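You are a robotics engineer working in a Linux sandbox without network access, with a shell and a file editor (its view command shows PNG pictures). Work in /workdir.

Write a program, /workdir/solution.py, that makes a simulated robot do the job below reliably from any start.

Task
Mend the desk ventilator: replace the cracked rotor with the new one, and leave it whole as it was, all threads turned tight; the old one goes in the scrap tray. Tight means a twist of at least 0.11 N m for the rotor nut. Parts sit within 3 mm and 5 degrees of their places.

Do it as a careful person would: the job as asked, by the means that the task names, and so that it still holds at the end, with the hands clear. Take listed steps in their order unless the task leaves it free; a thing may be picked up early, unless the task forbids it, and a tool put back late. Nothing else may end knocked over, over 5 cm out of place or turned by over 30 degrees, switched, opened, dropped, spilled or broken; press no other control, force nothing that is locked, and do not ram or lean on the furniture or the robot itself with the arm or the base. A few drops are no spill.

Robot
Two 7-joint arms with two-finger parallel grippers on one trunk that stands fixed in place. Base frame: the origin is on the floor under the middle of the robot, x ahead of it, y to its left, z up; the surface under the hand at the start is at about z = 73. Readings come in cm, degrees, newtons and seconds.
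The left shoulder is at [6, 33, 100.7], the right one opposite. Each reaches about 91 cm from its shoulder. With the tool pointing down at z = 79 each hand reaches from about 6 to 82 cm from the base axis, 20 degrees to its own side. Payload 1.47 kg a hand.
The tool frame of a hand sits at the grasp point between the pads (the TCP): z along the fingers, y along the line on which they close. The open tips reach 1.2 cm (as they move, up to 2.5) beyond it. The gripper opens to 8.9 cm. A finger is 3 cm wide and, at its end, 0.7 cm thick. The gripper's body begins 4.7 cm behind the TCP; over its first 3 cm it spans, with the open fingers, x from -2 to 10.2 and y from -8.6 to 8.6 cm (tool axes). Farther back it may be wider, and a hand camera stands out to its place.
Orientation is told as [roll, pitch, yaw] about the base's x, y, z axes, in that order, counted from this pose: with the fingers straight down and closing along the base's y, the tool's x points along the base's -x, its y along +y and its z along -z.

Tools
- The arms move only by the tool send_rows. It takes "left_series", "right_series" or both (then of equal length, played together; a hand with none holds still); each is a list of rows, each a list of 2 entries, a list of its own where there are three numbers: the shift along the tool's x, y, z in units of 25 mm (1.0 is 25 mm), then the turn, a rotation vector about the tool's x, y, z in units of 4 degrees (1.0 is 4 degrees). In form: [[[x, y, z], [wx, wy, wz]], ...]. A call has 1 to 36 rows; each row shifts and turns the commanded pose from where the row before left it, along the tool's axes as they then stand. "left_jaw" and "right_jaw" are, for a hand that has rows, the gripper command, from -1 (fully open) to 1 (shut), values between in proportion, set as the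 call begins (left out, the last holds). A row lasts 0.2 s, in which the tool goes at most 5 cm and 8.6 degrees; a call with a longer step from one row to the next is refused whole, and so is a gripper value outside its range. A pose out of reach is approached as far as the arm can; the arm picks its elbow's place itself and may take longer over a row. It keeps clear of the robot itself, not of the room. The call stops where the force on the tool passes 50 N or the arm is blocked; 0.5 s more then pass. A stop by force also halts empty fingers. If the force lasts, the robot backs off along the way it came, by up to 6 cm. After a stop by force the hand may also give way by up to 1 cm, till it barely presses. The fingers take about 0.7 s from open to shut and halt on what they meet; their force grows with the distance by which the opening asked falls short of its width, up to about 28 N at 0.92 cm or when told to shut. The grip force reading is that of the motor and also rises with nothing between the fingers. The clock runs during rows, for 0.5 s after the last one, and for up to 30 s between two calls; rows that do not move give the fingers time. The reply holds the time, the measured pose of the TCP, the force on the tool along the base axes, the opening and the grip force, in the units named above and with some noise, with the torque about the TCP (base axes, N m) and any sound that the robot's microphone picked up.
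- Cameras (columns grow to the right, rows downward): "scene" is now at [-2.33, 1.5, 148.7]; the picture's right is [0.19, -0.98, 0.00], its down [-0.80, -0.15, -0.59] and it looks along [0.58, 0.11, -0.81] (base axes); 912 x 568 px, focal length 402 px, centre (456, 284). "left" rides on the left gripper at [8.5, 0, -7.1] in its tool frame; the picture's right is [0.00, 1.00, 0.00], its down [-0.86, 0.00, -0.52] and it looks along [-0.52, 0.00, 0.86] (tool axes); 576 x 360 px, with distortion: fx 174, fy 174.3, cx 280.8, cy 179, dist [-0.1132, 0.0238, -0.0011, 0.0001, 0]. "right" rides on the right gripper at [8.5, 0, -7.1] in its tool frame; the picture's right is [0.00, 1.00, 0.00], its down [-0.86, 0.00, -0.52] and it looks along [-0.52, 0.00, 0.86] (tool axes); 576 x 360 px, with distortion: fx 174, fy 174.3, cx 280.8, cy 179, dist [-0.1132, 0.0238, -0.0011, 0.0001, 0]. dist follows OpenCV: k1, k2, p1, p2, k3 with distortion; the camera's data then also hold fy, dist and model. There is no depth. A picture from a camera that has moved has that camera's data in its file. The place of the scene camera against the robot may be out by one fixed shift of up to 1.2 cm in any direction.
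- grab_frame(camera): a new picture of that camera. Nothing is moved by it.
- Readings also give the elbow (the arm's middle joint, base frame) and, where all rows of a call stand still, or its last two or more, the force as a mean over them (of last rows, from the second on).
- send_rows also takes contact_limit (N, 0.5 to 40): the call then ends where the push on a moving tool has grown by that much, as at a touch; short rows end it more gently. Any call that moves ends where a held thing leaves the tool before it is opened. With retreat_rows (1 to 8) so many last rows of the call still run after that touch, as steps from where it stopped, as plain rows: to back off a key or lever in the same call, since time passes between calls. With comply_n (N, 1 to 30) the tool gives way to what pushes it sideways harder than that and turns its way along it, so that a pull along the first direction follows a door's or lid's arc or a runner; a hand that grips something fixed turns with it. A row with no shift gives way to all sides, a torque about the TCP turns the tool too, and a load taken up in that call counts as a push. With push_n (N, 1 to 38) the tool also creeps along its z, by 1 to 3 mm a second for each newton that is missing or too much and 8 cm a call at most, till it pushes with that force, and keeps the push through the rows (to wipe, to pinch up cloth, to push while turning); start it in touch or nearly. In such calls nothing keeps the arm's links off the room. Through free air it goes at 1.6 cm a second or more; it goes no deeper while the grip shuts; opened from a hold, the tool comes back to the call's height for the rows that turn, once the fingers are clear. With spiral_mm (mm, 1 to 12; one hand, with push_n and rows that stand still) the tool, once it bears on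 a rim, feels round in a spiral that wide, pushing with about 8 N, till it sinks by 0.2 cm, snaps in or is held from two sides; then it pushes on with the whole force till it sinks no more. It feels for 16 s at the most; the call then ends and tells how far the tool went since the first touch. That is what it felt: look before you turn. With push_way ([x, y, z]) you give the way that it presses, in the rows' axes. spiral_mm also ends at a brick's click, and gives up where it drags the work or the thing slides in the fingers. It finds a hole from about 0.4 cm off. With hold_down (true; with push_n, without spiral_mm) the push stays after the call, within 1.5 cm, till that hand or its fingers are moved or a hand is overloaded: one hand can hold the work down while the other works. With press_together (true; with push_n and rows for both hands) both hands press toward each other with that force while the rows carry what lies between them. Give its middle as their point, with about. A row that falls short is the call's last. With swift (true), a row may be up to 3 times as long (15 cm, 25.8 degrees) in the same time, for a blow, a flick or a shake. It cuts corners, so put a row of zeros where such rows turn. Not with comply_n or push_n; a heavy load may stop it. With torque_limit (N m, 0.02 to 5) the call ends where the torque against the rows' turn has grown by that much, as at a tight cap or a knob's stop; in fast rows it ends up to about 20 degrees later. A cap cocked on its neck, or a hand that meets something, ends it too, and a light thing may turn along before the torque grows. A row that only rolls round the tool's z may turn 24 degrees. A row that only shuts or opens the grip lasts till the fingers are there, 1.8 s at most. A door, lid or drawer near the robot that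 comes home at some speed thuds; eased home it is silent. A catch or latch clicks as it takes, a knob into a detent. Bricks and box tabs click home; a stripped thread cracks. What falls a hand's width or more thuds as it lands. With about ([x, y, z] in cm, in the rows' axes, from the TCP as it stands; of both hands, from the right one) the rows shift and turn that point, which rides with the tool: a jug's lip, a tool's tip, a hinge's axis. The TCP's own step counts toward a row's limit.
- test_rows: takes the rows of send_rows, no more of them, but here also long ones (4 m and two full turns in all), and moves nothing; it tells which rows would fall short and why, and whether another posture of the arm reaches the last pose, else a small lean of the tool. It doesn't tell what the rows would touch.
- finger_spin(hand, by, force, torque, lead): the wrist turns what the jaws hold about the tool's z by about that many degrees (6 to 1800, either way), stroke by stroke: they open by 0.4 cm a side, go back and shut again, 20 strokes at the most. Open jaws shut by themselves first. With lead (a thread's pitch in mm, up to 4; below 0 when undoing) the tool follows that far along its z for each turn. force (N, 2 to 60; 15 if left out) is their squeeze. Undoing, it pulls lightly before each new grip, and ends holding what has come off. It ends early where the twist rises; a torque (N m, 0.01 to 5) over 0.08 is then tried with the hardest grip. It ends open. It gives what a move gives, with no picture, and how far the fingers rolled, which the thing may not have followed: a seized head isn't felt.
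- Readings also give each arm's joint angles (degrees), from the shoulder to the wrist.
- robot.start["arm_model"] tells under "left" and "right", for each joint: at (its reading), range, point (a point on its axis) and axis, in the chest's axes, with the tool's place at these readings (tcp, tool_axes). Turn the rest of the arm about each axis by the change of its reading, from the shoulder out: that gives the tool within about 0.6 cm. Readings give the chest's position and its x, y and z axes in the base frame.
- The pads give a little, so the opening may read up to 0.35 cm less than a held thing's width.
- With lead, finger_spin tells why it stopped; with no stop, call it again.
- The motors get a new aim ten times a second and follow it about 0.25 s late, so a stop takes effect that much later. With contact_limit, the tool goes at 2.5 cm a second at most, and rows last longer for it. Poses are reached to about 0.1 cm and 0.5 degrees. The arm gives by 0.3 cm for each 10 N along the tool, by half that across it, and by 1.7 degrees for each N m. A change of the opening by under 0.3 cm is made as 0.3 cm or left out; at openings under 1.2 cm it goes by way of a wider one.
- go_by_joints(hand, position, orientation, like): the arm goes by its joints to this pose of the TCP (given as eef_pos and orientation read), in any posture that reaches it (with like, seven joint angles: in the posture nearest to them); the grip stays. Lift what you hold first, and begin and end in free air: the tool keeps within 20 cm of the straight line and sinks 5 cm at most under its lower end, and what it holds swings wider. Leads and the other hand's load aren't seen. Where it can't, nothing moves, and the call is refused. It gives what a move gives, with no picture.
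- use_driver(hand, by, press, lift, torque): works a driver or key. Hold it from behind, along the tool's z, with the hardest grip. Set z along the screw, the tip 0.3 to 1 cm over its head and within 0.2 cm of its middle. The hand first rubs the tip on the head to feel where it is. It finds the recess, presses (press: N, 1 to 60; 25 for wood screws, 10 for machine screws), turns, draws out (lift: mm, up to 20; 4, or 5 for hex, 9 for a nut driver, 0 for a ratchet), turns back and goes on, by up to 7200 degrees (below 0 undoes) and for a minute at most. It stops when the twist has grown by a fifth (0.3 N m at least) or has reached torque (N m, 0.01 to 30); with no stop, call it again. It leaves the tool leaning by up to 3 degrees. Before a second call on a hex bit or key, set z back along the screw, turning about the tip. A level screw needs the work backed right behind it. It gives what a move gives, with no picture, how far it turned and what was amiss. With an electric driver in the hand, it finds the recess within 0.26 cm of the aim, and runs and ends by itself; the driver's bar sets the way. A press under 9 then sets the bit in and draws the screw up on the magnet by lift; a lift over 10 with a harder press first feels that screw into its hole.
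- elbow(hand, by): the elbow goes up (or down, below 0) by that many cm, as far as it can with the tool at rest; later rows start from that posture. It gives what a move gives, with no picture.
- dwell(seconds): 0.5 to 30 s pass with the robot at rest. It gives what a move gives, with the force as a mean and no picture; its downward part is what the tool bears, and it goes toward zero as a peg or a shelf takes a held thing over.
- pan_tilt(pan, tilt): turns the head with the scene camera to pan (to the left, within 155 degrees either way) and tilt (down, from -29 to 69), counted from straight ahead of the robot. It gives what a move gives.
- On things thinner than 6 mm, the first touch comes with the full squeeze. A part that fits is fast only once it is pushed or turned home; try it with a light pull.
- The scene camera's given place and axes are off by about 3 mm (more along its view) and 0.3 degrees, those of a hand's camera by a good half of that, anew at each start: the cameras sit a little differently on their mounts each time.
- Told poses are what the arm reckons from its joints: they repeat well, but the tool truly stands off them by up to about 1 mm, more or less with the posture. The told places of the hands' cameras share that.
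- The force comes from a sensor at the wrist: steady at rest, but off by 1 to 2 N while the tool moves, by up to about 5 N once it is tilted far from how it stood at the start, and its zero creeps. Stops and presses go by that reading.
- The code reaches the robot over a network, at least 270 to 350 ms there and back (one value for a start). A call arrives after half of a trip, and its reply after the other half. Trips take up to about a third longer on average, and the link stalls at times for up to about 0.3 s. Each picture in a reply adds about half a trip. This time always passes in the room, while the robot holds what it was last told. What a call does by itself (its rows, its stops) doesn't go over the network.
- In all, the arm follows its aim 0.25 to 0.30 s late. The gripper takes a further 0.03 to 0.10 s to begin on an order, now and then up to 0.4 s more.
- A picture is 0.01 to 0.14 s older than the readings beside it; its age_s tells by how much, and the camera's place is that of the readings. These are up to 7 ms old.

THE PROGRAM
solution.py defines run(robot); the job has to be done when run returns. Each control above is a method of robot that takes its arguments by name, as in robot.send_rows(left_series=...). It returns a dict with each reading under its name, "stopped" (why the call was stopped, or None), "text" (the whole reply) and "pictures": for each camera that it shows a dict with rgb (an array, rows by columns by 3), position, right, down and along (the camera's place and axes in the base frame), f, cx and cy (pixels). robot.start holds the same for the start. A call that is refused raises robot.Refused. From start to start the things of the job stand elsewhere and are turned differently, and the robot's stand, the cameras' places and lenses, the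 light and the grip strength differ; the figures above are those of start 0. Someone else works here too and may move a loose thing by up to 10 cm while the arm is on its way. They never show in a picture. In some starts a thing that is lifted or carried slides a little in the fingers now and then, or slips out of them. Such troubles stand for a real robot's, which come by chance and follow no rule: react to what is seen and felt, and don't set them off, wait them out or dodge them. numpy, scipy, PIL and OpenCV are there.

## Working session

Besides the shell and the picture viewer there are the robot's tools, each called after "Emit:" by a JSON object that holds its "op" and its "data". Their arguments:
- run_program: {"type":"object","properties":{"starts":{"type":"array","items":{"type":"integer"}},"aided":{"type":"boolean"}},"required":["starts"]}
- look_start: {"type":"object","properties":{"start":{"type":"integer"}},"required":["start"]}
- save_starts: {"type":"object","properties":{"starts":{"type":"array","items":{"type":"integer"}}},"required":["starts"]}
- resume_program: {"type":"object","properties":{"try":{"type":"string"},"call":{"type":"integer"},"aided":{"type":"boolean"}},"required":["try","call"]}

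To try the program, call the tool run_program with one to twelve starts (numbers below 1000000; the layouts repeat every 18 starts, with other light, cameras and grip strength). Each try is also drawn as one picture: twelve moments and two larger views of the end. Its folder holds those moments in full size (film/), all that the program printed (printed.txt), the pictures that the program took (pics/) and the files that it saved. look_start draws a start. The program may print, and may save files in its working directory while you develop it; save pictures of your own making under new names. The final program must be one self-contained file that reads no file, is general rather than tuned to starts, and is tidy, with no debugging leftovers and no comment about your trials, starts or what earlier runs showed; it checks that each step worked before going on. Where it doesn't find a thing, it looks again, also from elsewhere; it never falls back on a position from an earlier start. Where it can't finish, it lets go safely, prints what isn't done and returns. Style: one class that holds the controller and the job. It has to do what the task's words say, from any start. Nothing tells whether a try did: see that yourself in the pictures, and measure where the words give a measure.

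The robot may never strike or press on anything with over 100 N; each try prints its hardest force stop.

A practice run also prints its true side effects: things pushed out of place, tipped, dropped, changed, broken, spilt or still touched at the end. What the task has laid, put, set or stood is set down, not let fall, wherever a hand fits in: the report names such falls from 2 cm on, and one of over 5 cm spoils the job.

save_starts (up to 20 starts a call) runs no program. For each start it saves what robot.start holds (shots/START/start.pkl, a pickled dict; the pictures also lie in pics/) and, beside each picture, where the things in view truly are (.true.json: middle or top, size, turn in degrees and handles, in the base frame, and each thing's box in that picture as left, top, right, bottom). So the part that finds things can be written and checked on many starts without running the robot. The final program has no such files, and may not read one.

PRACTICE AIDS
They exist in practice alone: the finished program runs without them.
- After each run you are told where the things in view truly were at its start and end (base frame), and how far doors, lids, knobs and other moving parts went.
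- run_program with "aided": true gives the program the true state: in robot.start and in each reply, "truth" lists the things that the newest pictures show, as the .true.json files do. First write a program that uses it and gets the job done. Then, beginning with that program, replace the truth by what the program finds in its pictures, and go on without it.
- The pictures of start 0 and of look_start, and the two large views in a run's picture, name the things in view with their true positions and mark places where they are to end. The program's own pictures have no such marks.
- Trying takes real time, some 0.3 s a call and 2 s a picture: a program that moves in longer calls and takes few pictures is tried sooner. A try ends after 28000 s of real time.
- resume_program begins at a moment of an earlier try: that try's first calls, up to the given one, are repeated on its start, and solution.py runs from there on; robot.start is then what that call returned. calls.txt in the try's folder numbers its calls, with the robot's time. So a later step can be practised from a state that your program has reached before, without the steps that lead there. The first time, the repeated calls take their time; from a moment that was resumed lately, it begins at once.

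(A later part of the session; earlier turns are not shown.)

View /tmp/a.png

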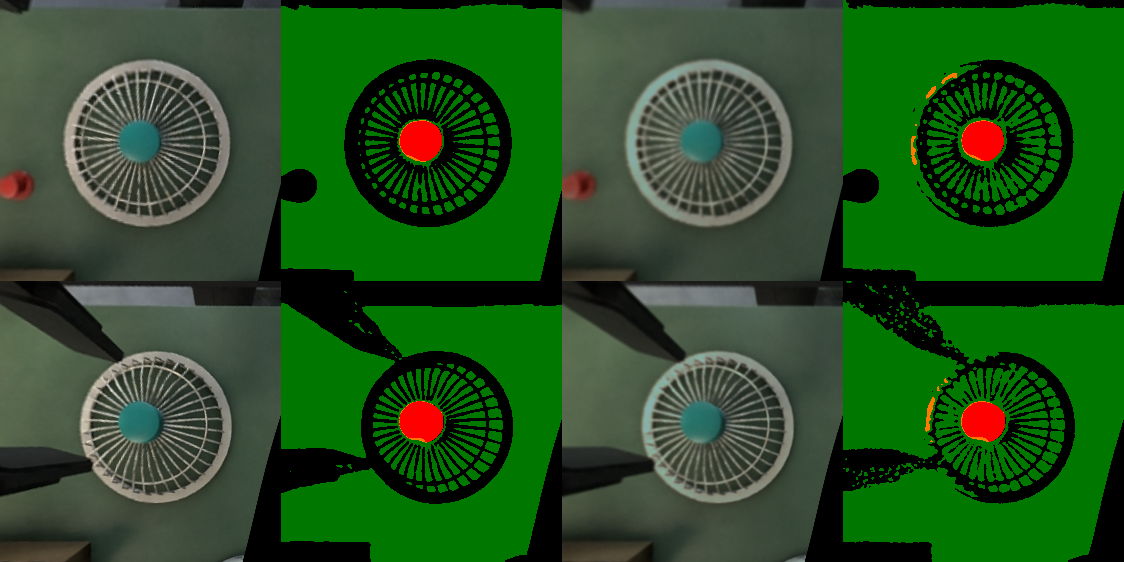

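```bash
cd /workdir && wc -l dev/main.py && sed -n 1,420p dev/main.py
```

```text
1116 dev/main.py
"""Mend the desk ventilator: swap its cracked rotor for the new one.

Lengths are in cm and angles in degrees; places are in the robot's base frame.
A tool's yaw is the bearing from its camera to its fingers.
"""
from collections import namedtuple
from functools import partial

import cv2
import numpy as np
from scipy import ndimage
from scipy.optimize import least_squares
from scipy.spatial.transform import Rotation

TABLE = 73.0
CARRY = TABLE + 22.0        # tool height at which a held part clears the ventilator
SIDE = {"left": 1, "right": -1}
OTHER = {"left": "right", "right": "left"}
SHOULDER = {"left": (6.0, 33.0), "right": (6.0, -33.0)}
REST = {"left": (44.0, 22.0, TABLE + 31.0), "right": (44.0, -42.0, TABLE + 31.0)}
YAW = {"left": 270, "right": -270}      # with the camera on the hand's own side
PARKING = {"left": (-21, 6), "right": (-19, -27), "guard": (-24, -12)}      # from the ventilator
WORKSPACE = (50.0, -5.0), 50.0, 0.5     # middle, half width and cell of the table's chart
FINGERTIP = 2.5             # how far nearly shut fingers reach beyond the tool point
CAMERA_ASIDE = 8.5          # of a hand's camera from the tool's axis
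STANDOFF = 8.3              # height of the tool over what its camera measures
ENTRY = 10.0                # how far a leaning tool comes and goes along its axis
LEANS = 0, 15, 25, 35, -15, -25, -35, -45
TIP_LEANS = -25, 50         # of the tool, where it takes and where it leaves a tumbled part
HANDOVER = np.array([46.0, -10.0, TABLE + 35.0])
UP, DOWN = (0, 0, 1), (0, 0, -1)
STILL = [[0, 0, 0], [0, 0, 0]]
TRIES = 8

# Corners of a hand in its tool's axes: fingertips, knuckles, body and camera.
HAND = np.array([(x, side * y, z) for side in (1, -1) for x, y, z in (
    (1.5, 3.5, 2.3), (-1.5, 3.5, 2.3), (0, 7, -4.5), (2, 5, -4.7), (-2, 5, -4.7), (3.7, 4.5, -12),
    (-3.7, 4.5, -12), (-6, 2, -7.5), (-6, 2, -11.5), (9, 2, -5.8), (10.2, 2, -8))])
# Heights over the table, and the ventilator's radius at each.
OUTLINE = (2.0, 2.5, 7.5, 11.5, 14.5, 17.5, 19.0), (7.2, 5.0, 5.0, 10.1, 10.1, 2.0, -2.0)
RIM_HEIGHT, RIM_RADIUS = TABLE + 13.1, 10.1
PEG_RADIUS, LUG_RADIUS = 10.8, 2.0
RING_RADIUS, RING_SAG = 9.0, 11         # of the guard, and how far it droops when held by its ring
KNOB_TOP = TABLE + 17.4
TRAY_FLOOR, TRAY_RIM, TRAY_WIDTH = TABLE + 0.4, TABLE + 2.8, 18.0
NUT_PITCH = 1.0             # mm
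NUT_TIGHT, NUT_HOME = 0.13, 0.18        # N m: tight with a margin, and hard against its stop

# area: what shows of its colour from above; width, play: the finger gap that holds it;
# grip, mark: heights of the tool point and of the sighted feature over its foot;
# seat: height of its foot when fitted; lead: how far it sinks into its seat;
# shape: the (bottom, top, radius) of each drum of a part small enough to tumble;
# tilt: the angle from upright at which it then lies on its side;
# lean: of the tool that holds it while it stands level.
Part = namedtuple("Part", "name hand colour area radius width grip mark seat lead shape tilt play lean",
                  defaults=((), 90, 0.45, 0))
CLIPS = {hand: Part(f"{hand} clip", hand, "red", 9.5, 1.65, 2.2, 3.15, 0.75, TABLE + 13.1, 1.2,
                    ((0.0, 0.25, 1.65), (0.25, 1.4, 0.9), (1.4, 2.1, 1.15)), 108) for hand in SIDE}
NUT = Part("nut", "left", "teal", 9.0, 1.5, 2.95, 2.9, 1.35, TABLE + 12.0, 1.0, ((0.0, 2.0, 1.5),))
GUARD = Part("guard", "left", "teal", 15.5, 9.6, 4.1, 6.05, 4.35, TABLE + 12.5, 0.6)
GUARD_RING = GUARD._replace(width=1.5, grip=6.25)
OLD_ROTOR = Part("old rotor", "left", "brown", 95.0, 7.8, 3.35, 4.2, 2.8, TABLE + 9.2, 3.8)
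NEW_ROTOR = OLD_ROTOR._replace(name="new rotor", colour="blue")

# How a loose part is reached, where it lies, how high its foot is and where its top points.
Find = namedtuple("Find", "hand yaw lean place foot top", defaults=(TABLE, UP))


class VentilatorMender:
    """Finds the parts in the pictures, moves the arms and does the job."""

    def __init__(self, robot):
        self.robot = robot
        self.state = robot.start
        self.yaw = dict.fromkeys(SIDE)          # unwrapped; None while the posture is unknown
        self.aim = dict.fromkeys(SIDE)          # the axes each tool is meant to have
        self.held = dict.fromkeys(SIDE)
        self.pressing = dict.fromkeys(SIDE, False)
        self.camera_shift = {hand: np.zeros(3) for hand in SIDE}
        self.peg_shift = {hand: np.zeros(2) for hand in SIDE}
        self.head = None
        self.view = None                        # the picture of the latest measurement
        self.chart = None                       # how much bare table lies round each spot
        self.centre = None                      # the ventilator's axis
        self.bearing = None                     # from its axis to its left peg
        self.places = {}                        # where parts were last known to be
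        self.slipped = set()                    # names of parts that have left the fingers unasked
        self.misses = []                        # the poses of the tools at each setback

    # ---------------------------------------------------------------- the job

    def run(self):
        steps = [
            ("find the ventilator", self.find_ventilator),
            ("take the left clip off", partial(self.take_clip_off, "left")),
            ("take the right clip off", partial(self.take_clip_off, "right")),
            ("take the guard off", self.take_guard_off),
            ("unscrew the nut", self.unscrew_nut),
            ("put the old rotor in the scrap tray", self.scrap_old_rotor),
            ("fit the new rotor", self.fit_new_rotor),
            ("screw the nut on tight", self.fit_nut),
            ("fit the guard", self.fit_guard),
            ("fit the left clip", partial(self.fit_clip, "left")),
            ("fit the right clip", partial(self.fit_clip, "right")),
        ]
        while steps and self.attempt(*steps[0]):
            steps.pop(0)
        self.let_go()
        print("Not done: " + "; ".join(name for name, _ in steps) if steps else "Done.")

    def attempt(self, name, step):
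        """Run a step; after a setback, free the hands and begin it again."""
        for _ in range(TRIES):
            try:
                step()
                return True
            except (RuntimeError, self.robot.Refused) as trouble:
                print(f"Setback in '{name}': {trouble}")
                self.misses += map(self.pose, SIDE)
                self.let_go()
        return False

    def let_go(self):
        """Set down what is carried, release what is not, and draw both hands back."""
        for hand in sorted(SIDE, key=lambda hand: self.held[hand] is not None):
            unload = [self.park, self.rest, self.park] if self.held[hand] else []
            for action in unload + [self.withdraw, self.rest]:
                try:
                    action(hand)
                except (RuntimeError, self.robot.Refused) as trouble:
                    print(f"Setback in clearing the {hand} hand: {trouble}")

    def find_ventilator(self):
        for hand in SIDE:
            self.swing(hand, YAW[hand])
        for picture in self.look_around():
            self.centre = self.see_part(picture, WORKSPACE[0], GUARD, GUARD.seat, within=32.0)
            if self.centre is not None:
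                break
        else:
            raise RuntimeError("the ventilator is not in sight")
        self.rest("right")
        self.survey()
        self.calibrate("left", self.centre, RIM_HEIGHT, self.see_rim)
        self.rest("left")
        clip = CLIPS["right"]
        self.calibrate("right", self.peg("right"), clip.seat + clip.mark,
                       partial(self.see_part, part=clip, foot=clip.seat, within=2.5))
        self.rest("right")

    def take_clip_off(self, hand):
        clip = CLIPS[hand]
        self.survey()
        self.rest("left")
        self.hold_ventilator(OTHER[hand])
        place = self.sight(hand, clip, self.peg(hand), clip.seat, YAW[hand], within=1.5)
        if place is not None:
            if clip.name not in self.places:
                self.peg_shift[hand] += place - self.peg(hand)
            self.grip(hand, clip, place, clip.seat)
            self.take(hand, clip, guided=2.5)
        self.rest(OTHER[hand])
        self.put_aside(clip)

    def take_guard_off(self):
        self.survey()
        place = self.sight("left", GUARD, self.centre, GUARD.seat, YAW["left"], within=1.5)
        if place is not None:
            self.grip("left", GUARD, place, GUARD.seat)
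            self.take("left", GUARD, guided=1.5)
        self.put_aside(GUARD)

    def unscrew_nut(self):
        self.survey()
        if self.on_shaft(NUT):
            fell_back = NUT.name in self.slipped
            self.grip("left", NUT, self.centre, NUT.seat + 0.3 * fell_back)
            if fell_back:       # it jams on the thread's first turn unless it is run on a little
                self.call("finger_spin", hand="left", by=360, lead=NUT_PITCH, force=20, torque=0.07)
            self.spin(-1, "come off", force=25)
            self.take("left", NUT, guided=1.0)
        self.put_aside(NUT)

    def scrap_old_rotor(self):
        self.survey()
        on_shaft = self.on_shaft(OLD_ROTOR)
        tray, holds_rotor = self.find_tray()
        if holds_rotor:
            return
        place, foot = (self.centre, OLD_ROTOR.seat) if on_shaft else (self.make_ready(OLD_ROTOR), TABLE)
        lean = self.lean_for(tray)
        rotor = self.with_lean(OLD_ROTOR, lean)
        self.travel("left", place, self.toward_shoulder("left", place), lean)
        self.grip("left", rotor, place, foot)
        self.take("left", rotor, guided=4.5)
        way = tray - self.centre
        clear = self.centre + way * min(1.0, 21.0 / np.linalg.norm(way))
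        self.travel("left", clear, self.toward_shoulder("left", tray), lean)
        self.set_down("left", tray, TRAY_FLOOR)
        if not self.look_into_tray(tray)[1]:
            raise RuntimeError("the old rotor does not lie in the tray")

    def fit_new_rotor(self):
        self.survey()
        self.pick_up(NEW_ROTOR)
        self.insert(NEW_ROTOR, self.centre, NEW_ROTOR.seat + 1.0, spiral=4)
        self.release("left")
        self.survey()
        if not self.on_shaft(NEW_ROTOR):
            raise RuntimeError("the new rotor is not on the shaft")

    def fit_nut(self):
        self.survey()
        if self.on_shaft(NUT):
            self.grip("left", NUT, self.centre, NUT.seat + 0.3)
        else:
            if NUT.name in self.slipped:
                self.make_ready(NUT)
                self.survey()
                if not self.on_shaft(NEW_ROTOR):
                    self.fit_new_rotor()
            self.pick_up(NUT)
            self.insert(NUT, self.centre, NUT.seat + 0.8, spiral=3)
        self.spin(1, "twist", force=20, torque=0.07)
        self.release("left")
        self.survey()
        if not self.on_shaft(NUT):
            raise RuntimeError("the nut is not on the shaft")
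        self.tighten_nut()

    def tighten_nut(self):
        """Turn in small steps and read the twist at rest, so that the ventilator is not turned along."""
        self.send("left", [STILL] * 4)
        zero = self.state["left_wrist_torque"][2]
        self.grip("left", NUT, self.centre, NUT.seat)
        self.yaw["left"] = None
        tight_steps = 0
        for _ in range(16):
            self.send("left", [[[0, 0, 0], [0, 0, 0.4]]] * 2 + [STILL] * 3)
            twist = self.state["left_wrist_torque"][2] - zero
            tight_steps += twist >= NUT_TIGHT
            if twist >= NUT_HOME or tight_steps == 6:
                self.release("left")
                return
        raise RuntimeError("the nut is not tight yet")

    def fit_guard(self):
        self.survey()
        self.pick_up(GUARD)
        self.insert(GUARD, self.centre, GUARD.seat + 0.3, spiral=3)
        self.release("left")
        self.survey()
        if self.sight("left", GUARD, self.centre, GUARD.seat, YAW["left"], within=0.4) is None:
            raise RuntimeError("the guard sits askew")

    def fit_clip(self, hand):
        clip = CLIPS[hand]
        self.survey()
        self.rest("left")
        if np.linalg.norm(self.places[clip.name] - self.peg(hand)) < 5.0:
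            self.take_clip_off(hand)
        self.pick_up(clip)
        self.travel(hand, self.peg(hand), YAW[hand])
        self.hold_ventilator(OTHER[hand])
        self.insert(clip, self.peg(hand), clip.seat + 0.9, spiral=5)
        for force in (20, 29, 38):
            if "snap" not in self.state["text"]:
                self.press(hand, force)
        if "snap" not in self.state["text"]:
            raise RuntimeError("the clip did not snap home")
        self.release(hand)
        self.rest(OTHER[hand])
        if self.sight(hand, clip, self.peg(hand), clip.seat, YAW[hand], within=1.0) is None:
            raise RuntimeError("the clip is not on its peg")
        self.rest(hand)

    # ---------------------------------------------------------------- handling

    def hold_ventilator(self, hand):
        """Press on the guard's knob with shut fingers, leaning away from the other hand."""
        self.rise(hand)
        self.jaw(hand, 0)
        axes = self.axes(225 * SIDE[hand], 25, 125 * SIDE[hand])
        point = np.append(self.centre, KNOB_TOP) - FINGERTIP * axes[:, 2]
        self.move(hand, point + [0, 0, 6], axes)
        self.move(hand, point + [0, 0, 1.5], axes)
        self.touch(hand, point[2] - 0.8)
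        self.press(hand, 30, hold_down=True)

    def press(self, hand, force, **options):
        """Push straight down, giving way to the sides."""
        self.pressing[hand] = force > 1
        self.send(hand, [STILL] * 15, push_n=force, push_way=(-self.pose(hand)[1][2]).tolist(),
                  comply_n=1, **options)

    def ease(self, hand):
        if self.pressing[hand]:
            self.press(hand, 1)

    def grip(self, hand, part, place, foot):
        point = np.append(place, foot + part.grip)
        self.jaw(hand, part.width + part.play + 1.55)
        self.settle(hand, point - 2.5 * self.aim[hand][:, 2])
        self.move(hand, point, step=0.5, contact_limit=6)
        if self.state["stopped"]:
            if np.linalg.norm(self.pose(hand)[0] - point) > 1.3:
                raise RuntimeError(f"the fingers met something beside the {part.name}")
            self.back_off(hand, 0.25)
            for gap in np.arange(part.width + part.play + 0.3, part.width - part.play - 0.7, -0.5):
                self.jaw(hand, gap)     # by steps, since the fingers lengthen as they shut
            self.check_grip(hand, part)
        self.jaw(hand, 0)
        self.check_grip(hand, part)

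    def check_grip(self, hand, part):
        self.places[part.name] = self.pose(hand)[0][:2]
        if abs(self.state[hand + "_finger_gap"] - part.width) > part.play:
            self.held[hand] = None
            self.slipped.add(part.name)
            raise RuntimeError(f"the {part.name} is not in the fingers")

    def take(self, hand, part, guided=0.0):
        """Lift a gripped part, slowly as far as its seat guides it; from there on it counts as carried."""
        if guided:
            self.shift(hand, guided, step=max(0.2, guided / 12))
        self.check_grip(hand, part)
        self.held[hand] = part
        self.rise(hand)

    def pick_up(self, part):
        self.grip(part.hand, part, self.make_ready(part), TABLE)
        self.take(part.hand, part)

    def put_aside(self, part):
        """Park a part just taken off; if it was already off its seat, fetch it from where it lies."""
        if not self.held[part.hand]:
            self.pick_up(part)
        self.park(part.hand)
        self.rest("right")

    def park(self, hand):
        part = self.held[hand]
        if part:
            self.rise(hand)
            place = self.free_place(hand, part, room=max(part.radius + 2.5, 6.0))
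            self.travel(hand, place, *self.stance(part, place, [hand], [part.lean])[1:])
            self.set_down(hand, place, TABLE)

    def set_down(self, hand, place, floor):
        part = self.held[hand]
        height = floor + part.grip
        self.move(hand, (*place, height + 8.0))
        self.move(hand, (*place, height + 2.0), step=0.5, contact_limit=6)
        if not self.state["stopped"]:
            self.touch(hand, height - 2.0)
        if self.pose(hand)[0][2] > height + 1.5:
            raise RuntimeError(f"something is in the way of the {part.name}")
        self.release(hand)

    def insert(self, part, place, entered, spiral):
        """Lower a held part onto its seat and feel for the way in until its foot is below `entered`."""
        hand = part.hand
        self.travel(hand, place, YAW[hand])
        self.settle(hand, (*place, part.seat + part.lead + part.grip + 1.2))
        self.touch(hand, part.seat + part.grip - 1.0)
        for feels_left in (2, 1, 0):
            if self.pose(hand)[0][2] - part.grip < entered:
                break
            if not feels_left:
                raise RuntimeError(f"the {part.name} does not go onto its seat")
            self.pressing[hand] = True
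            self.send(hand, [STILL] * 5, push_n=5, spiral_mm=spiral)
            self.ease(hand)
        self.held[hand] = None

    def spin(self, way, sign, **options):
        """Turn the nut on (way 1) or off (way -1) until the reply holds `sign`."""
        self.ease("left")
        self.yaw["left"] = None
        for _ in range(5):
            self.call("finger_spin", hand="left", by=1800 * way, lead=NUT_PITCH * way, **options)
            if sign in (self.state["stopped"] or ""):
                return
        raise RuntimeError("the nut does not run along its thread")

    def release(self, hand):
        """Open the fingers a little and draw them back."""
        self.held[hand] = None
        self.ease(hand)
        self.jaw(hand, min(self.state[hand + "_finger_gap"] + 1.6, 8.8))
        self.back_off(hand, 3.0)

    def withdraw(self, hand):
        if self.held[hand]:
            self.touch(hand, TABLE)
        if not self.at_rest(hand):
            self.release(hand)

    # ---------------------------------------------------------------- parts that have strayed

    def make_ready(self, part):
        """Hover over a loose part and return its place; if it has strayed or tumbled, put it right first."""
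        sought, leans = part, LEANS
        for _ in range(10):
            find = self.find_loose(sought, leans)
            upright = find.top[2] > 0.5
            sought, leans = part._replace(hand="right") if part.shape and not upright else part, [0]
            if not upright:
                (self.move_tumbled if part.shape else self.turn_over)(sought, find)
            elif find.lean or find.foot > TABLE or find.hand != part.hand:
                self.fetch(self.with_lean(self.any_way_up(part), find.lean), find)
            else:
                return find.place
        raise RuntimeError(f"the {part.name} cannot be stood up")

    def fetch(self, part, find):
        """Take a part from an awkward place, coming along the tool's axis, and park it."""
        hand, yaw, lean, place, foot, _ = find
        way = self.axes(yaw, lean)[:, 2]
        place = self.aside(part, place, yaw, lean)
```

```bash
cd /workdir && sed -n 420,800p dev/main.py
```

```text
        place = self.aside(part, place, yaw, lean)
        entry = np.append(place, foot + part.grip) - ENTRY * way
        self.rest(OTHER[hand])
        self.travel(hand, entry[:2], yaw, lean)
        self.approach(hand, np.minimum(entry, (*entry[:2], CARRY + 2)))
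        self.grip(hand, part, place, foot)
        self.take(hand, part)
        self.park(hand)

    def move_tumbled(self, part, find):
        """The left hand passes a tumbled part on; the right one, which has room to lean, stands it up."""
        hand = find.hand
        wanted = find.yaw if abs(find.top[2]) > 0.5 else self.bearing_of(-find.top)
        yaw = self.stance(part, find.place, [hand], [0], wanted)[1]
        self.travel(hand, find.place, yaw)
        self.grip(hand, self.any_way_up(part), find.place, TABLE)
        self.take(hand, self.any_way_up(part))
        if hand == "left":
            self.park(hand)
            return
        place = self.free_place(hand, part, room=11.0)
        across = self.toward_shoulder(hand, place) - 80
        self.travel(hand, place, across + 180 * (self.between(yaw, wanted) > 90))
        self.set_down(hand, place, TABLE)
        for _ in range(3):
            find = self.inspect(part, place, hand, across, self.look_down(part, place, hand, across))
            if find is None or find.top[2] > 0.5:
                break
            askew = 0 if find.top[2] < -0.5 else (self.bearing_of(-find.top) - across + 180) % 360 - 180
            if abs(askew) > 25:
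                break
            place = find.place
            self.tip(hand, part, place, across + askew)
        self.rest(hand)

    def tip(self, hand, part, place, yaw):
        """Grip a part leaning one way and set it down leaning the other: it settles on its next face."""
        part = self.with_lean(self.any_way_up(part), TIP_LEANS[0])
        before, after = (place - 2.0 * self.axes(yaw, lean)[:2, 2] for lean in TIP_LEANS)
        self.travel(hand, before, yaw, TIP_LEANS[0])
        self.grip(hand, part, before, TABLE)
        self.take(hand, part)
        self.travel(hand, after, yaw, TIP_LEANS[1])
        self.set_down(hand, after, TABLE)
        self.rise(hand)

    def turn_over(self, part, find):
        """Pass a wide part that lies upside down to the other hand, fingers to fingers, and park it."""
        giver, taker, side = find.hand, OTHER[find.hand], SIDE[find.hand]
        aside, sag, pinched = (RING_RADIUS, RING_SAG, GUARD_RING) if part == GUARD else (0, 0, part)
        self.swing(taker, -90 * side)
        self.travel(giver, find.place - (aside, 0), 90 * side)
        self.grip(giver, pinched, find.place - (aside, 0), TABLE)
        self.take(giver, pinched)
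        self.rest(giver)
        self.move(giver, HANDOVER + (0, 4 * side, 0), self.axes((90 + sag) * side, 90))
        point = self.pose(giver)[0] + (aside, -side * (pinched.grip + 1.35), 0)
        self.aim[taker] = self.axes(-90 * side, 90)
        self.move(taker, point - (0, side * ENTRY, 0), self.aim[taker])
        self.grip(taker, part, point[:2], point[2] - part.grip)
        self.held[taker] = part
        self.release(giver)
        self.back_off(giver, ENTRY)
        self.rest(giver)
        self.rest(taker)
        self.park(taker)

    def lay_flat(self, part, guess):
        """Park a wide part if it leans against the ventilator; return its place."""
        self.rest("right")
        yaw = self.bearing_of(guess - self.centre) % 360
        stations = guess + [(10, -8), (10, -1)] @ self.heading(np.array([yaw, yaw + 90]))
        mark = self.triangulate(part, guess, TABLE + 6.0, stations, yaw, lean=15)
        if mark is None or mark[2] < TABLE + part.mark + 2.0:
            return guess
        yaw = self.bearing_of(mark[:2] - self.centre) % 360
        steepness = min((mark[2] - TABLE) / np.hypot(part.radius, part.mark), 0.995)
        lean = np.degrees(np.arcsin(steepness) - np.arctan2(part.mark, part.radius))
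        point = mark - (part.grip - part.mark) * self.axes(yaw, lean)[:, 2]
        self.fetch(part, Find("left", yaw, lean, point[:2], point[2] - part.grip))
        return self.places[part.name]

    def bare_shaft(self):
        """Park whichever rotor is on the shaft; return whether there was one."""
        self.survey()
        for rotor in filter(self.on_shaft, (OLD_ROTOR, NEW_ROTOR)):
            self.grip("left", rotor, self.centre, rotor.seat)
            self.take("left", rotor, guided=4.5)
            self.park("left")
            return True
        return False

    @staticmethod
    def any_way_up(part):
        return part._replace(width=2.6, play=1.1, grip=2.9) if part.shape else part

    @staticmethod
    def with_lean(part, lean):
        """A part as a leaning tool holds it: higher up, by as much as the fingers' lowest corner dips."""
        dip = FINGERTIP * (np.cos(np.radians(lean)) - 1) + 1.5 * abs(np.sin(np.radians(lean)))
        return part._replace(grip=part.grip + dip, lean=0 if part.shape else lean)

    # ---------------------------------------------------------------- looking

    def picture(self, camera):
        picture = dict(self.robot.grab_frame(camera=camera)["pictures"][camera])
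        if camera in SIDE:
            picture["position"] = picture["position"] + self.pose(camera)[1] @ self.camera_shift[camera]
        picture["rgb"] = self.balanced(np.float32(picture["rgb"]))
        return picture

    def scene(self, pan=5, tilt=52):
        if self.head != (pan, tilt):
            self.call("pan_tilt", pan=pan, tilt=tilt)
            self.head = pan, tilt
        return self.picture("scene")

    def draw_chart(self, picture, unseen):
        """Chart how far each spot lies within bare table; `unseen` tells whether spots out of view are bare."""
        rgb = self.plan(picture, self.grid(*WORKSPACE), TABLE)
        bare = ndimage.binary_closing(np.where(rgb.any(axis=-1), self.mask(rgb, "table"), unseen))
        self.chart = (ndimage.distance_transform_edt(bare) - ndimage.distance_transform_edt(~bare)) * WORKSPACE[2]

    def room(self, places):
        middle, half, cell = WORKSPACE
        return ndimage.map_coordinates(self.chart, np.moveaxis(places - middle + half, -1, 0) / cell, order=1)

    def look_around(self):
        """Pictures of the table from ever more viewpoints."""
        yield self.scene()
        for hand in SIDE:
            self.rest(hand)
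        for pan in (30, -25, 5):
            yield self.scene(pan)
        middle = WORKSPACE[0] if self.centre is None else self.centre
        for hand, aside in (("left", (6, 16)), ("right", (4, -14)), ("left", (-19, 0)), ("right", (-19, -32))):
            self.rest(OTHER[hand])
            self.travel(hand, np.add(middle, aside), YAW[hand])
            yield self.picture(hand)

    def measure(self, hand, guess, height, yaw, see):
        """Hover over a feature until `see` finds it right under the tool; return its place."""
        self.travel(hand, guess, yaw, stay_low=height + STANDOFF > CARRY - 2.0)
        self.jaw(hand, 6.0)
        for _ in range(4):
            self.approach(hand, (*guess, height + STANDOFF))
            self.view = self.picture(hand)
            place = see(self.view, guess)
            if place is None or np.linalg.norm(place - guess) < 0.6:
                return place
            if np.linalg.norm(place - guess) > 3.0:
                self.travel(hand, place, yaw)
            guess = place
        return None

    def calibrate(self, hand, guess, height, see):
        """Sight one feature from opposite yaws to learn how far the camera is off its told place."""
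        places, frames = [], []
        for yaw in (90 * SIDE[hand], YAW[hand]):
            places.append(self.measure(hand, guess, height, yaw, see))
            frames.append(self.pose(hand)[1][:2, :2])
        if any(place is None for place in places):
            raise RuntimeError(f"the {hand} camera does not see the ventilator")
        shift = np.linalg.solve(frames[0] - frames[1], places[1] - places[0])
        if np.linalg.norm(shift) > 1.0:
            raise RuntimeError(f"the two views of the {hand} camera disagree")
        self.camera_shift[hand][:2] += shift

    def survey(self):
        """Measure where the ventilator stands and how it is turned."""
        for aside in ((0, 0), (-7, 0), (0, 7)):
            centre = self.measure("left", self.centre + aside, RIM_HEIGHT, YAW["left"], self.see_rim)
            if centre is not None:
                self.centre, self.bearing = centre, self.see_lug(self.view, centre)
                return
        raise RuntimeError("the ventilator's rim is not in sight")

    def on_shaft(self, part):
        """Whether the picture of the latest survey shows this part on the ventilator's axis."""
        return self.see_part(self.view, self.centre, part, part.seat, 0.6 + part.radius / 5) is not None

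    def sight(self, hand, part, guess, foot, yaw, within):
        see = partial(self.see_handle, part=part, foot=foot, within=within)
        return self.measure(hand, guess, foot + part.mark, yaw, see)

    def look_down(self, part, place, hand, yaw, lean=0):
        """A picture of a part on the table from high above it."""
        aside = ENTRY * np.sin(np.radians(lean)) if lean else CAMERA_ASIDE - part.radius / 2 * (not part.shape)
        self.rest(OTHER[hand])
        self.travel(hand, place + aside * self.heading(yaw), yaw, lean)
        self.jaw(hand, 6.0)
        return self.picture(hand)

    def examine(self, part, guess, leans):
        """Tell how a part seen on the table lies and how it is best reached; None if it is not there."""
        self.chart = None
        for _ in range(3):
            hand, yaw, lean = self.stance(part, guess, SIDE, leans)
            overhead = self.look_down(part, guess, hand, yaw, lean)
            place = self.see_handle(overhead, guess, part, TABLE, within=12.0)
            if place is None:
                return None
            if np.linalg.norm(place - guess) < 2.0:
                break
            guess = place
        if part.shape:
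            self.draw_chart(overhead, unseen=True)
            _, yaw, lean = self.stance(part, place, [hand], leans)
        return Find(hand, yaw, lean, place) if lean else self.inspect(part, place, hand, yaw, overhead)

    def inspect(self, part, guess, hand, yaw, overhead):
        """Hover close over a part and tell how it lies; None if it is not there."""
        place = self.sight(hand, part, guess, TABLE, yaw, within=12.0)
        if place is None:
            return None
        if not (part.shape or part.name in self.slipped):
            return Find(hand, yaw, 0, place)
        see = self.see_lie if part.shape else self.see_face
        return Find(hand, yaw, 0, *see((overhead, self.view), place, part))

    def find_loose(self, part, leans):
        """Look for a part all over the table, and then on the ventilator."""
        for picture in self.look_around():
            seen = self.see_part(picture, self.places.get(part.name, self.centre), part, TABLE, within=45.0)
            if seen is None:
                continue
            if self.among_blades(picture, seen, part):
                self.put_aside(NEW_ROTOR)
            if not part.shape and np.linalg.norm(seen - self.centre) < RIM_RADIUS + part.radius + 2.0:
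                seen = self.lay_flat(part, seen)
            find = self.examine(part, seen, leans)
            if find:
                return find
        self.rest("right")
        mark = self.triangulate(part, self.centre, part.seat, self.centre + [(0, 0), (-6, 0)], YAW["left"])
        sunk = mark is None or mark[2] < NUT.seat - 0.7
        if sunk and part.seat <= NUT.seat and part.name in self.slipped and self.bare_shaft():
            return self.find_loose(part, leans)
        if mark is None or np.linalg.norm(mark[:2] - self.centre) > 13.0:
            raise RuntimeError(f"the {part.name} is nowhere to be seen")
        hand = min(SIDE, key=lambda hand: self.strain(hand, mark[:2], 17.0) + 0.5 * (hand != part.hand))
        along_radius = 90 + (SIDE[hand] * self.bearing_of(mark[:2] - self.centre) - 90) % 180
        return Find(hand, SIDE[hand] * along_radius, 0, mark[:2], mark[2] - part.mark)

    def triangulate(self, part, guess, foot, stations, yaw, lean=0.0):
        """Where a part's sighted feature is, from pictures taken with the left tool at two stations."""
        pictures = []
        for station in stations:
            self.travel("left", station, yaw, lean)
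            self.jaw("left", 8.8)
            pictures.append(self.picture("left"))
        return self.see_mark(pictures, guess, part, foot)

    def find_tray(self):
        """Return the tray's place and whether the old rotor lies in it."""
        for picture in self.look_around():
            seen = self.see_tray(picture, self.centre + (5, 15), within=35.0)
            if seen is not None:
                self.rest("right")
                tray, holds_rotor = self.look_into_tray(seen)
                if tray is not None:
                    return tray, holds_rotor
        raise RuntimeError("the scrap tray is nowhere to be seen")

    def look_into_tray(self, guess):
        lean, yaw = self.lean_for(guess), self.toward_shoulder("left", guess)
        self.travel("left", guess + (2 + 14 * np.sin(np.radians(lean))) * self.heading(yaw), yaw, lean)
        picture = self.picture("left")
        tray = self.see_tray(picture, guess, within=11.0)
        return tray, tray is not None and self.see_part(picture, tray, OLD_ROTOR, TRAY_FLOOR, 2.5) is not None

    def free_place(self, hand, part, room):
        """The free spot of table nearest to where this part is best kept."""
        if self.pose(hand)[0][0] < self.centre[0] - 8.0:
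            self.rest(hand)     # from there the arm would hide the table
        self.draw_chart(self.scene(), unseen=False)
        grid = self.grid(*WORKSPACE)
        liked = self.centre + PARKING.get(part.name, PARKING[part.hand])
        lack = (np.maximum(0, room - self.chart)
                + np.maximum(0, 20.5 + part.radius / 4 - np.linalg.norm(grid - self.centre, axis=-1))
                + np.maximum(0, grid[..., 1] - self.centre[1] - 28)
                + np.maximum(self.strain(hand, grid, 14.5), self.strain(part.hand, grid, 14.5)))
        cost = 20 * lack + np.linalg.norm((grid - liked) * (2.5, 1), axis=-1)
        return grid[np.unravel_index(cost.argmin(), cost.shape)]

    # ---------------------------------------------------------------- pictures

    @staticmethod
    def balanced(rgb):
        """Balance the colours on the table: the common hue that is a step greener than another common one, grey."""
        light = np.log(cv2.blur(rgb, (5, 5)) + 8)
        hues, bins = light[..., ::2] - light[..., 1:2], np.arange(-1.0, 1.0, 0.02)
        counts = ndimage.gaussian_filter(np.histogram2d(*hues.reshape(-1, 2).T, bins)[0], 2)
        pairs = counts[:-9, :-9] * counts[9:, 9:]
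        off = hues - bins[list(np.unravel_index(pairs.argmax(), pairs.shape))]
        table = (abs(off.mean(axis=-1)) < 0.09) & (np.ptp(off, axis=-1) < 0.3)
        return rgb * np.float32([60, 75, 60]) / np.median(rgb[table], axis=0)

    @staticmethod
    def grid(middle, half, cell):
        steps = np.arange(-half, half + cell / 2, cell)
        return np.stack(np.meshgrid(steps, steps, indexing="ij"), axis=-1) + middle

    @staticmethod
    def plan(picture, grid, height):
        """The picture's colours at these places of a level plane; black where it shows none."""
        rays = np.dstack([grid, np.full(grid.shape[:2], height)]) - picture["position"]
        depth = np.maximum(rays @ picture["along"], 1.0)
        x, y = rays @ picture["right"] / depth, rays @ picture["down"] / depth
        k1, k2, p1, p2, k3 = picture.get("dist", np.zeros(5))
        r2 = x * x + y * y
        radial = 1 + r2 * (k1 + r2 * (k2 + r2 * k3))
        u = (x * radial + 2 * p1 * x * y + p2 * (r2 + 2 * x * x)) * picture["f"] + picture["cx"]
        v = (y * radial + 2 * p2 * x * y + p1 * (r2 + 2 * y * y)) * picture.get("fy", picture["f"]) + picture["cy"]
        return cv2.remap(picture["rgb"], np.float32(u), np.float32(v), cv2.INTER_LINEAR)

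    @staticmethod
    def apparent(picture, points, height):
        """Where the lines of sight to these points cross a level plane."""
        rays = points - picture["position"]
        return (picture["position"] + rays * (height - picture["position"][2]) / rays[..., 2:])[..., :2]

    @staticmethod
    def mask(rgb, colour):
        rgb = cv2.blur(rgb, (3, 3))
        red, green, blue = np.moveaxis(np.log(rgb + 8), -1, 0)
        greenness = green - (red + blue) / 2
        if colour == "table":
            return (greenness > 0.1) & (abs(red - blue) < 0.35) & (green > red)
        if colour == "teal":
            under_glare = rgb[..., 1:].min(axis=-1) - rgb[..., 0] > 24
            return (((green - red > 0.55) & (blue - red > 0.35)) | under_glare) & (blue - green < 0.1)
        if colour == "red":
            return red - green > 0.5
        if colour == "blue":
            return (blue - red > 0.4) & (blue - green > 0.25)
        if colour == "brown":
            return (red - blue > 0.25) & (red - green > -0.08) & (red - green < 0.25)
        return (greenness < 0.1) & (rgb.min(axis=-1) < 80) & (rgb.max(axis=-1) > 0)

    def see_part(self, picture, guess, part, foot, within):
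        """The middle of the patch nearest to the guess that has the part's colour and size."""
        cell, height = max(0.05, within / 200), foot + part.mark
        grid = self.grid(guess, within + part.radius + 2.0, cell)
        rgb = self.plan(picture, grid, height)
        labels, _ = ndimage.label(ndimage.binary_fill_holes(self.mask(rgb, part.colour)))
        areas = np.bincount(labels.ravel()) * cell ** 2
        others = [place for name, place in self.places.items()
                  if name != part.name and {name, part.name} <= {"left clip", "right clip"}]
        found = []
        for label in np.flatnonzero((areas > 0.4 * part.area) & (areas < 2.2 * part.area)):
            patch = grid[labels == label]
            place = patch.mean(axis=0)
            extent = np.linalg.norm(patch - place, axis=1).max()
            if np.linalg.norm(place - guess) > within or extent > 1.4 * part.radius + 1.5:
                continue
            if any(np.linalg.norm(place - other) < 2.5 for other in others):
                continue
            if foot != TABLE or self.lies_on_table(picture, np.append(place, height), part):
                found.append(place)
        return min(found, key=lambda place: np.linalg.norm(place - guess), default=None)

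    def lies_on_table(self, picture, point, part):
        """Tell a loose part from things of its colour on the ventilator, on cans and on leaflets."""
        def bare(radii):
            rings = point[:2] + radii[:, None, None] * self.heading(np.arange(0, 360, 4))
            return self.mask(self.plan(picture, rings, point[2]), "table").mean()

        if np.linalg.norm(self.apparent(picture, point, RIM_HEIGHT) - self.centre) < 12.5:
            return False
        if bare(part.radius * np.arange(0.3, 0.6, 0.05)) >= 0.6:
            return False
        return (bare(part.radius + np.arange(1.2, 2.4, 0.2)) > (0.45 if part.shape else 0.25)
                or self.among_blades(picture, point[:2], part))

    def among_blades(self, picture, place, part):
        """Whether a small part has come to lie within the sweep of the loose new rotor."""
        reach = NEW_ROTOR.radius + 2.5
        return bool(part.shape) and self.see_part(picture, place, NEW_ROTOR, TABLE, reach) is not None

    def see_handle(self, picture, guess, part, foot, within):
```

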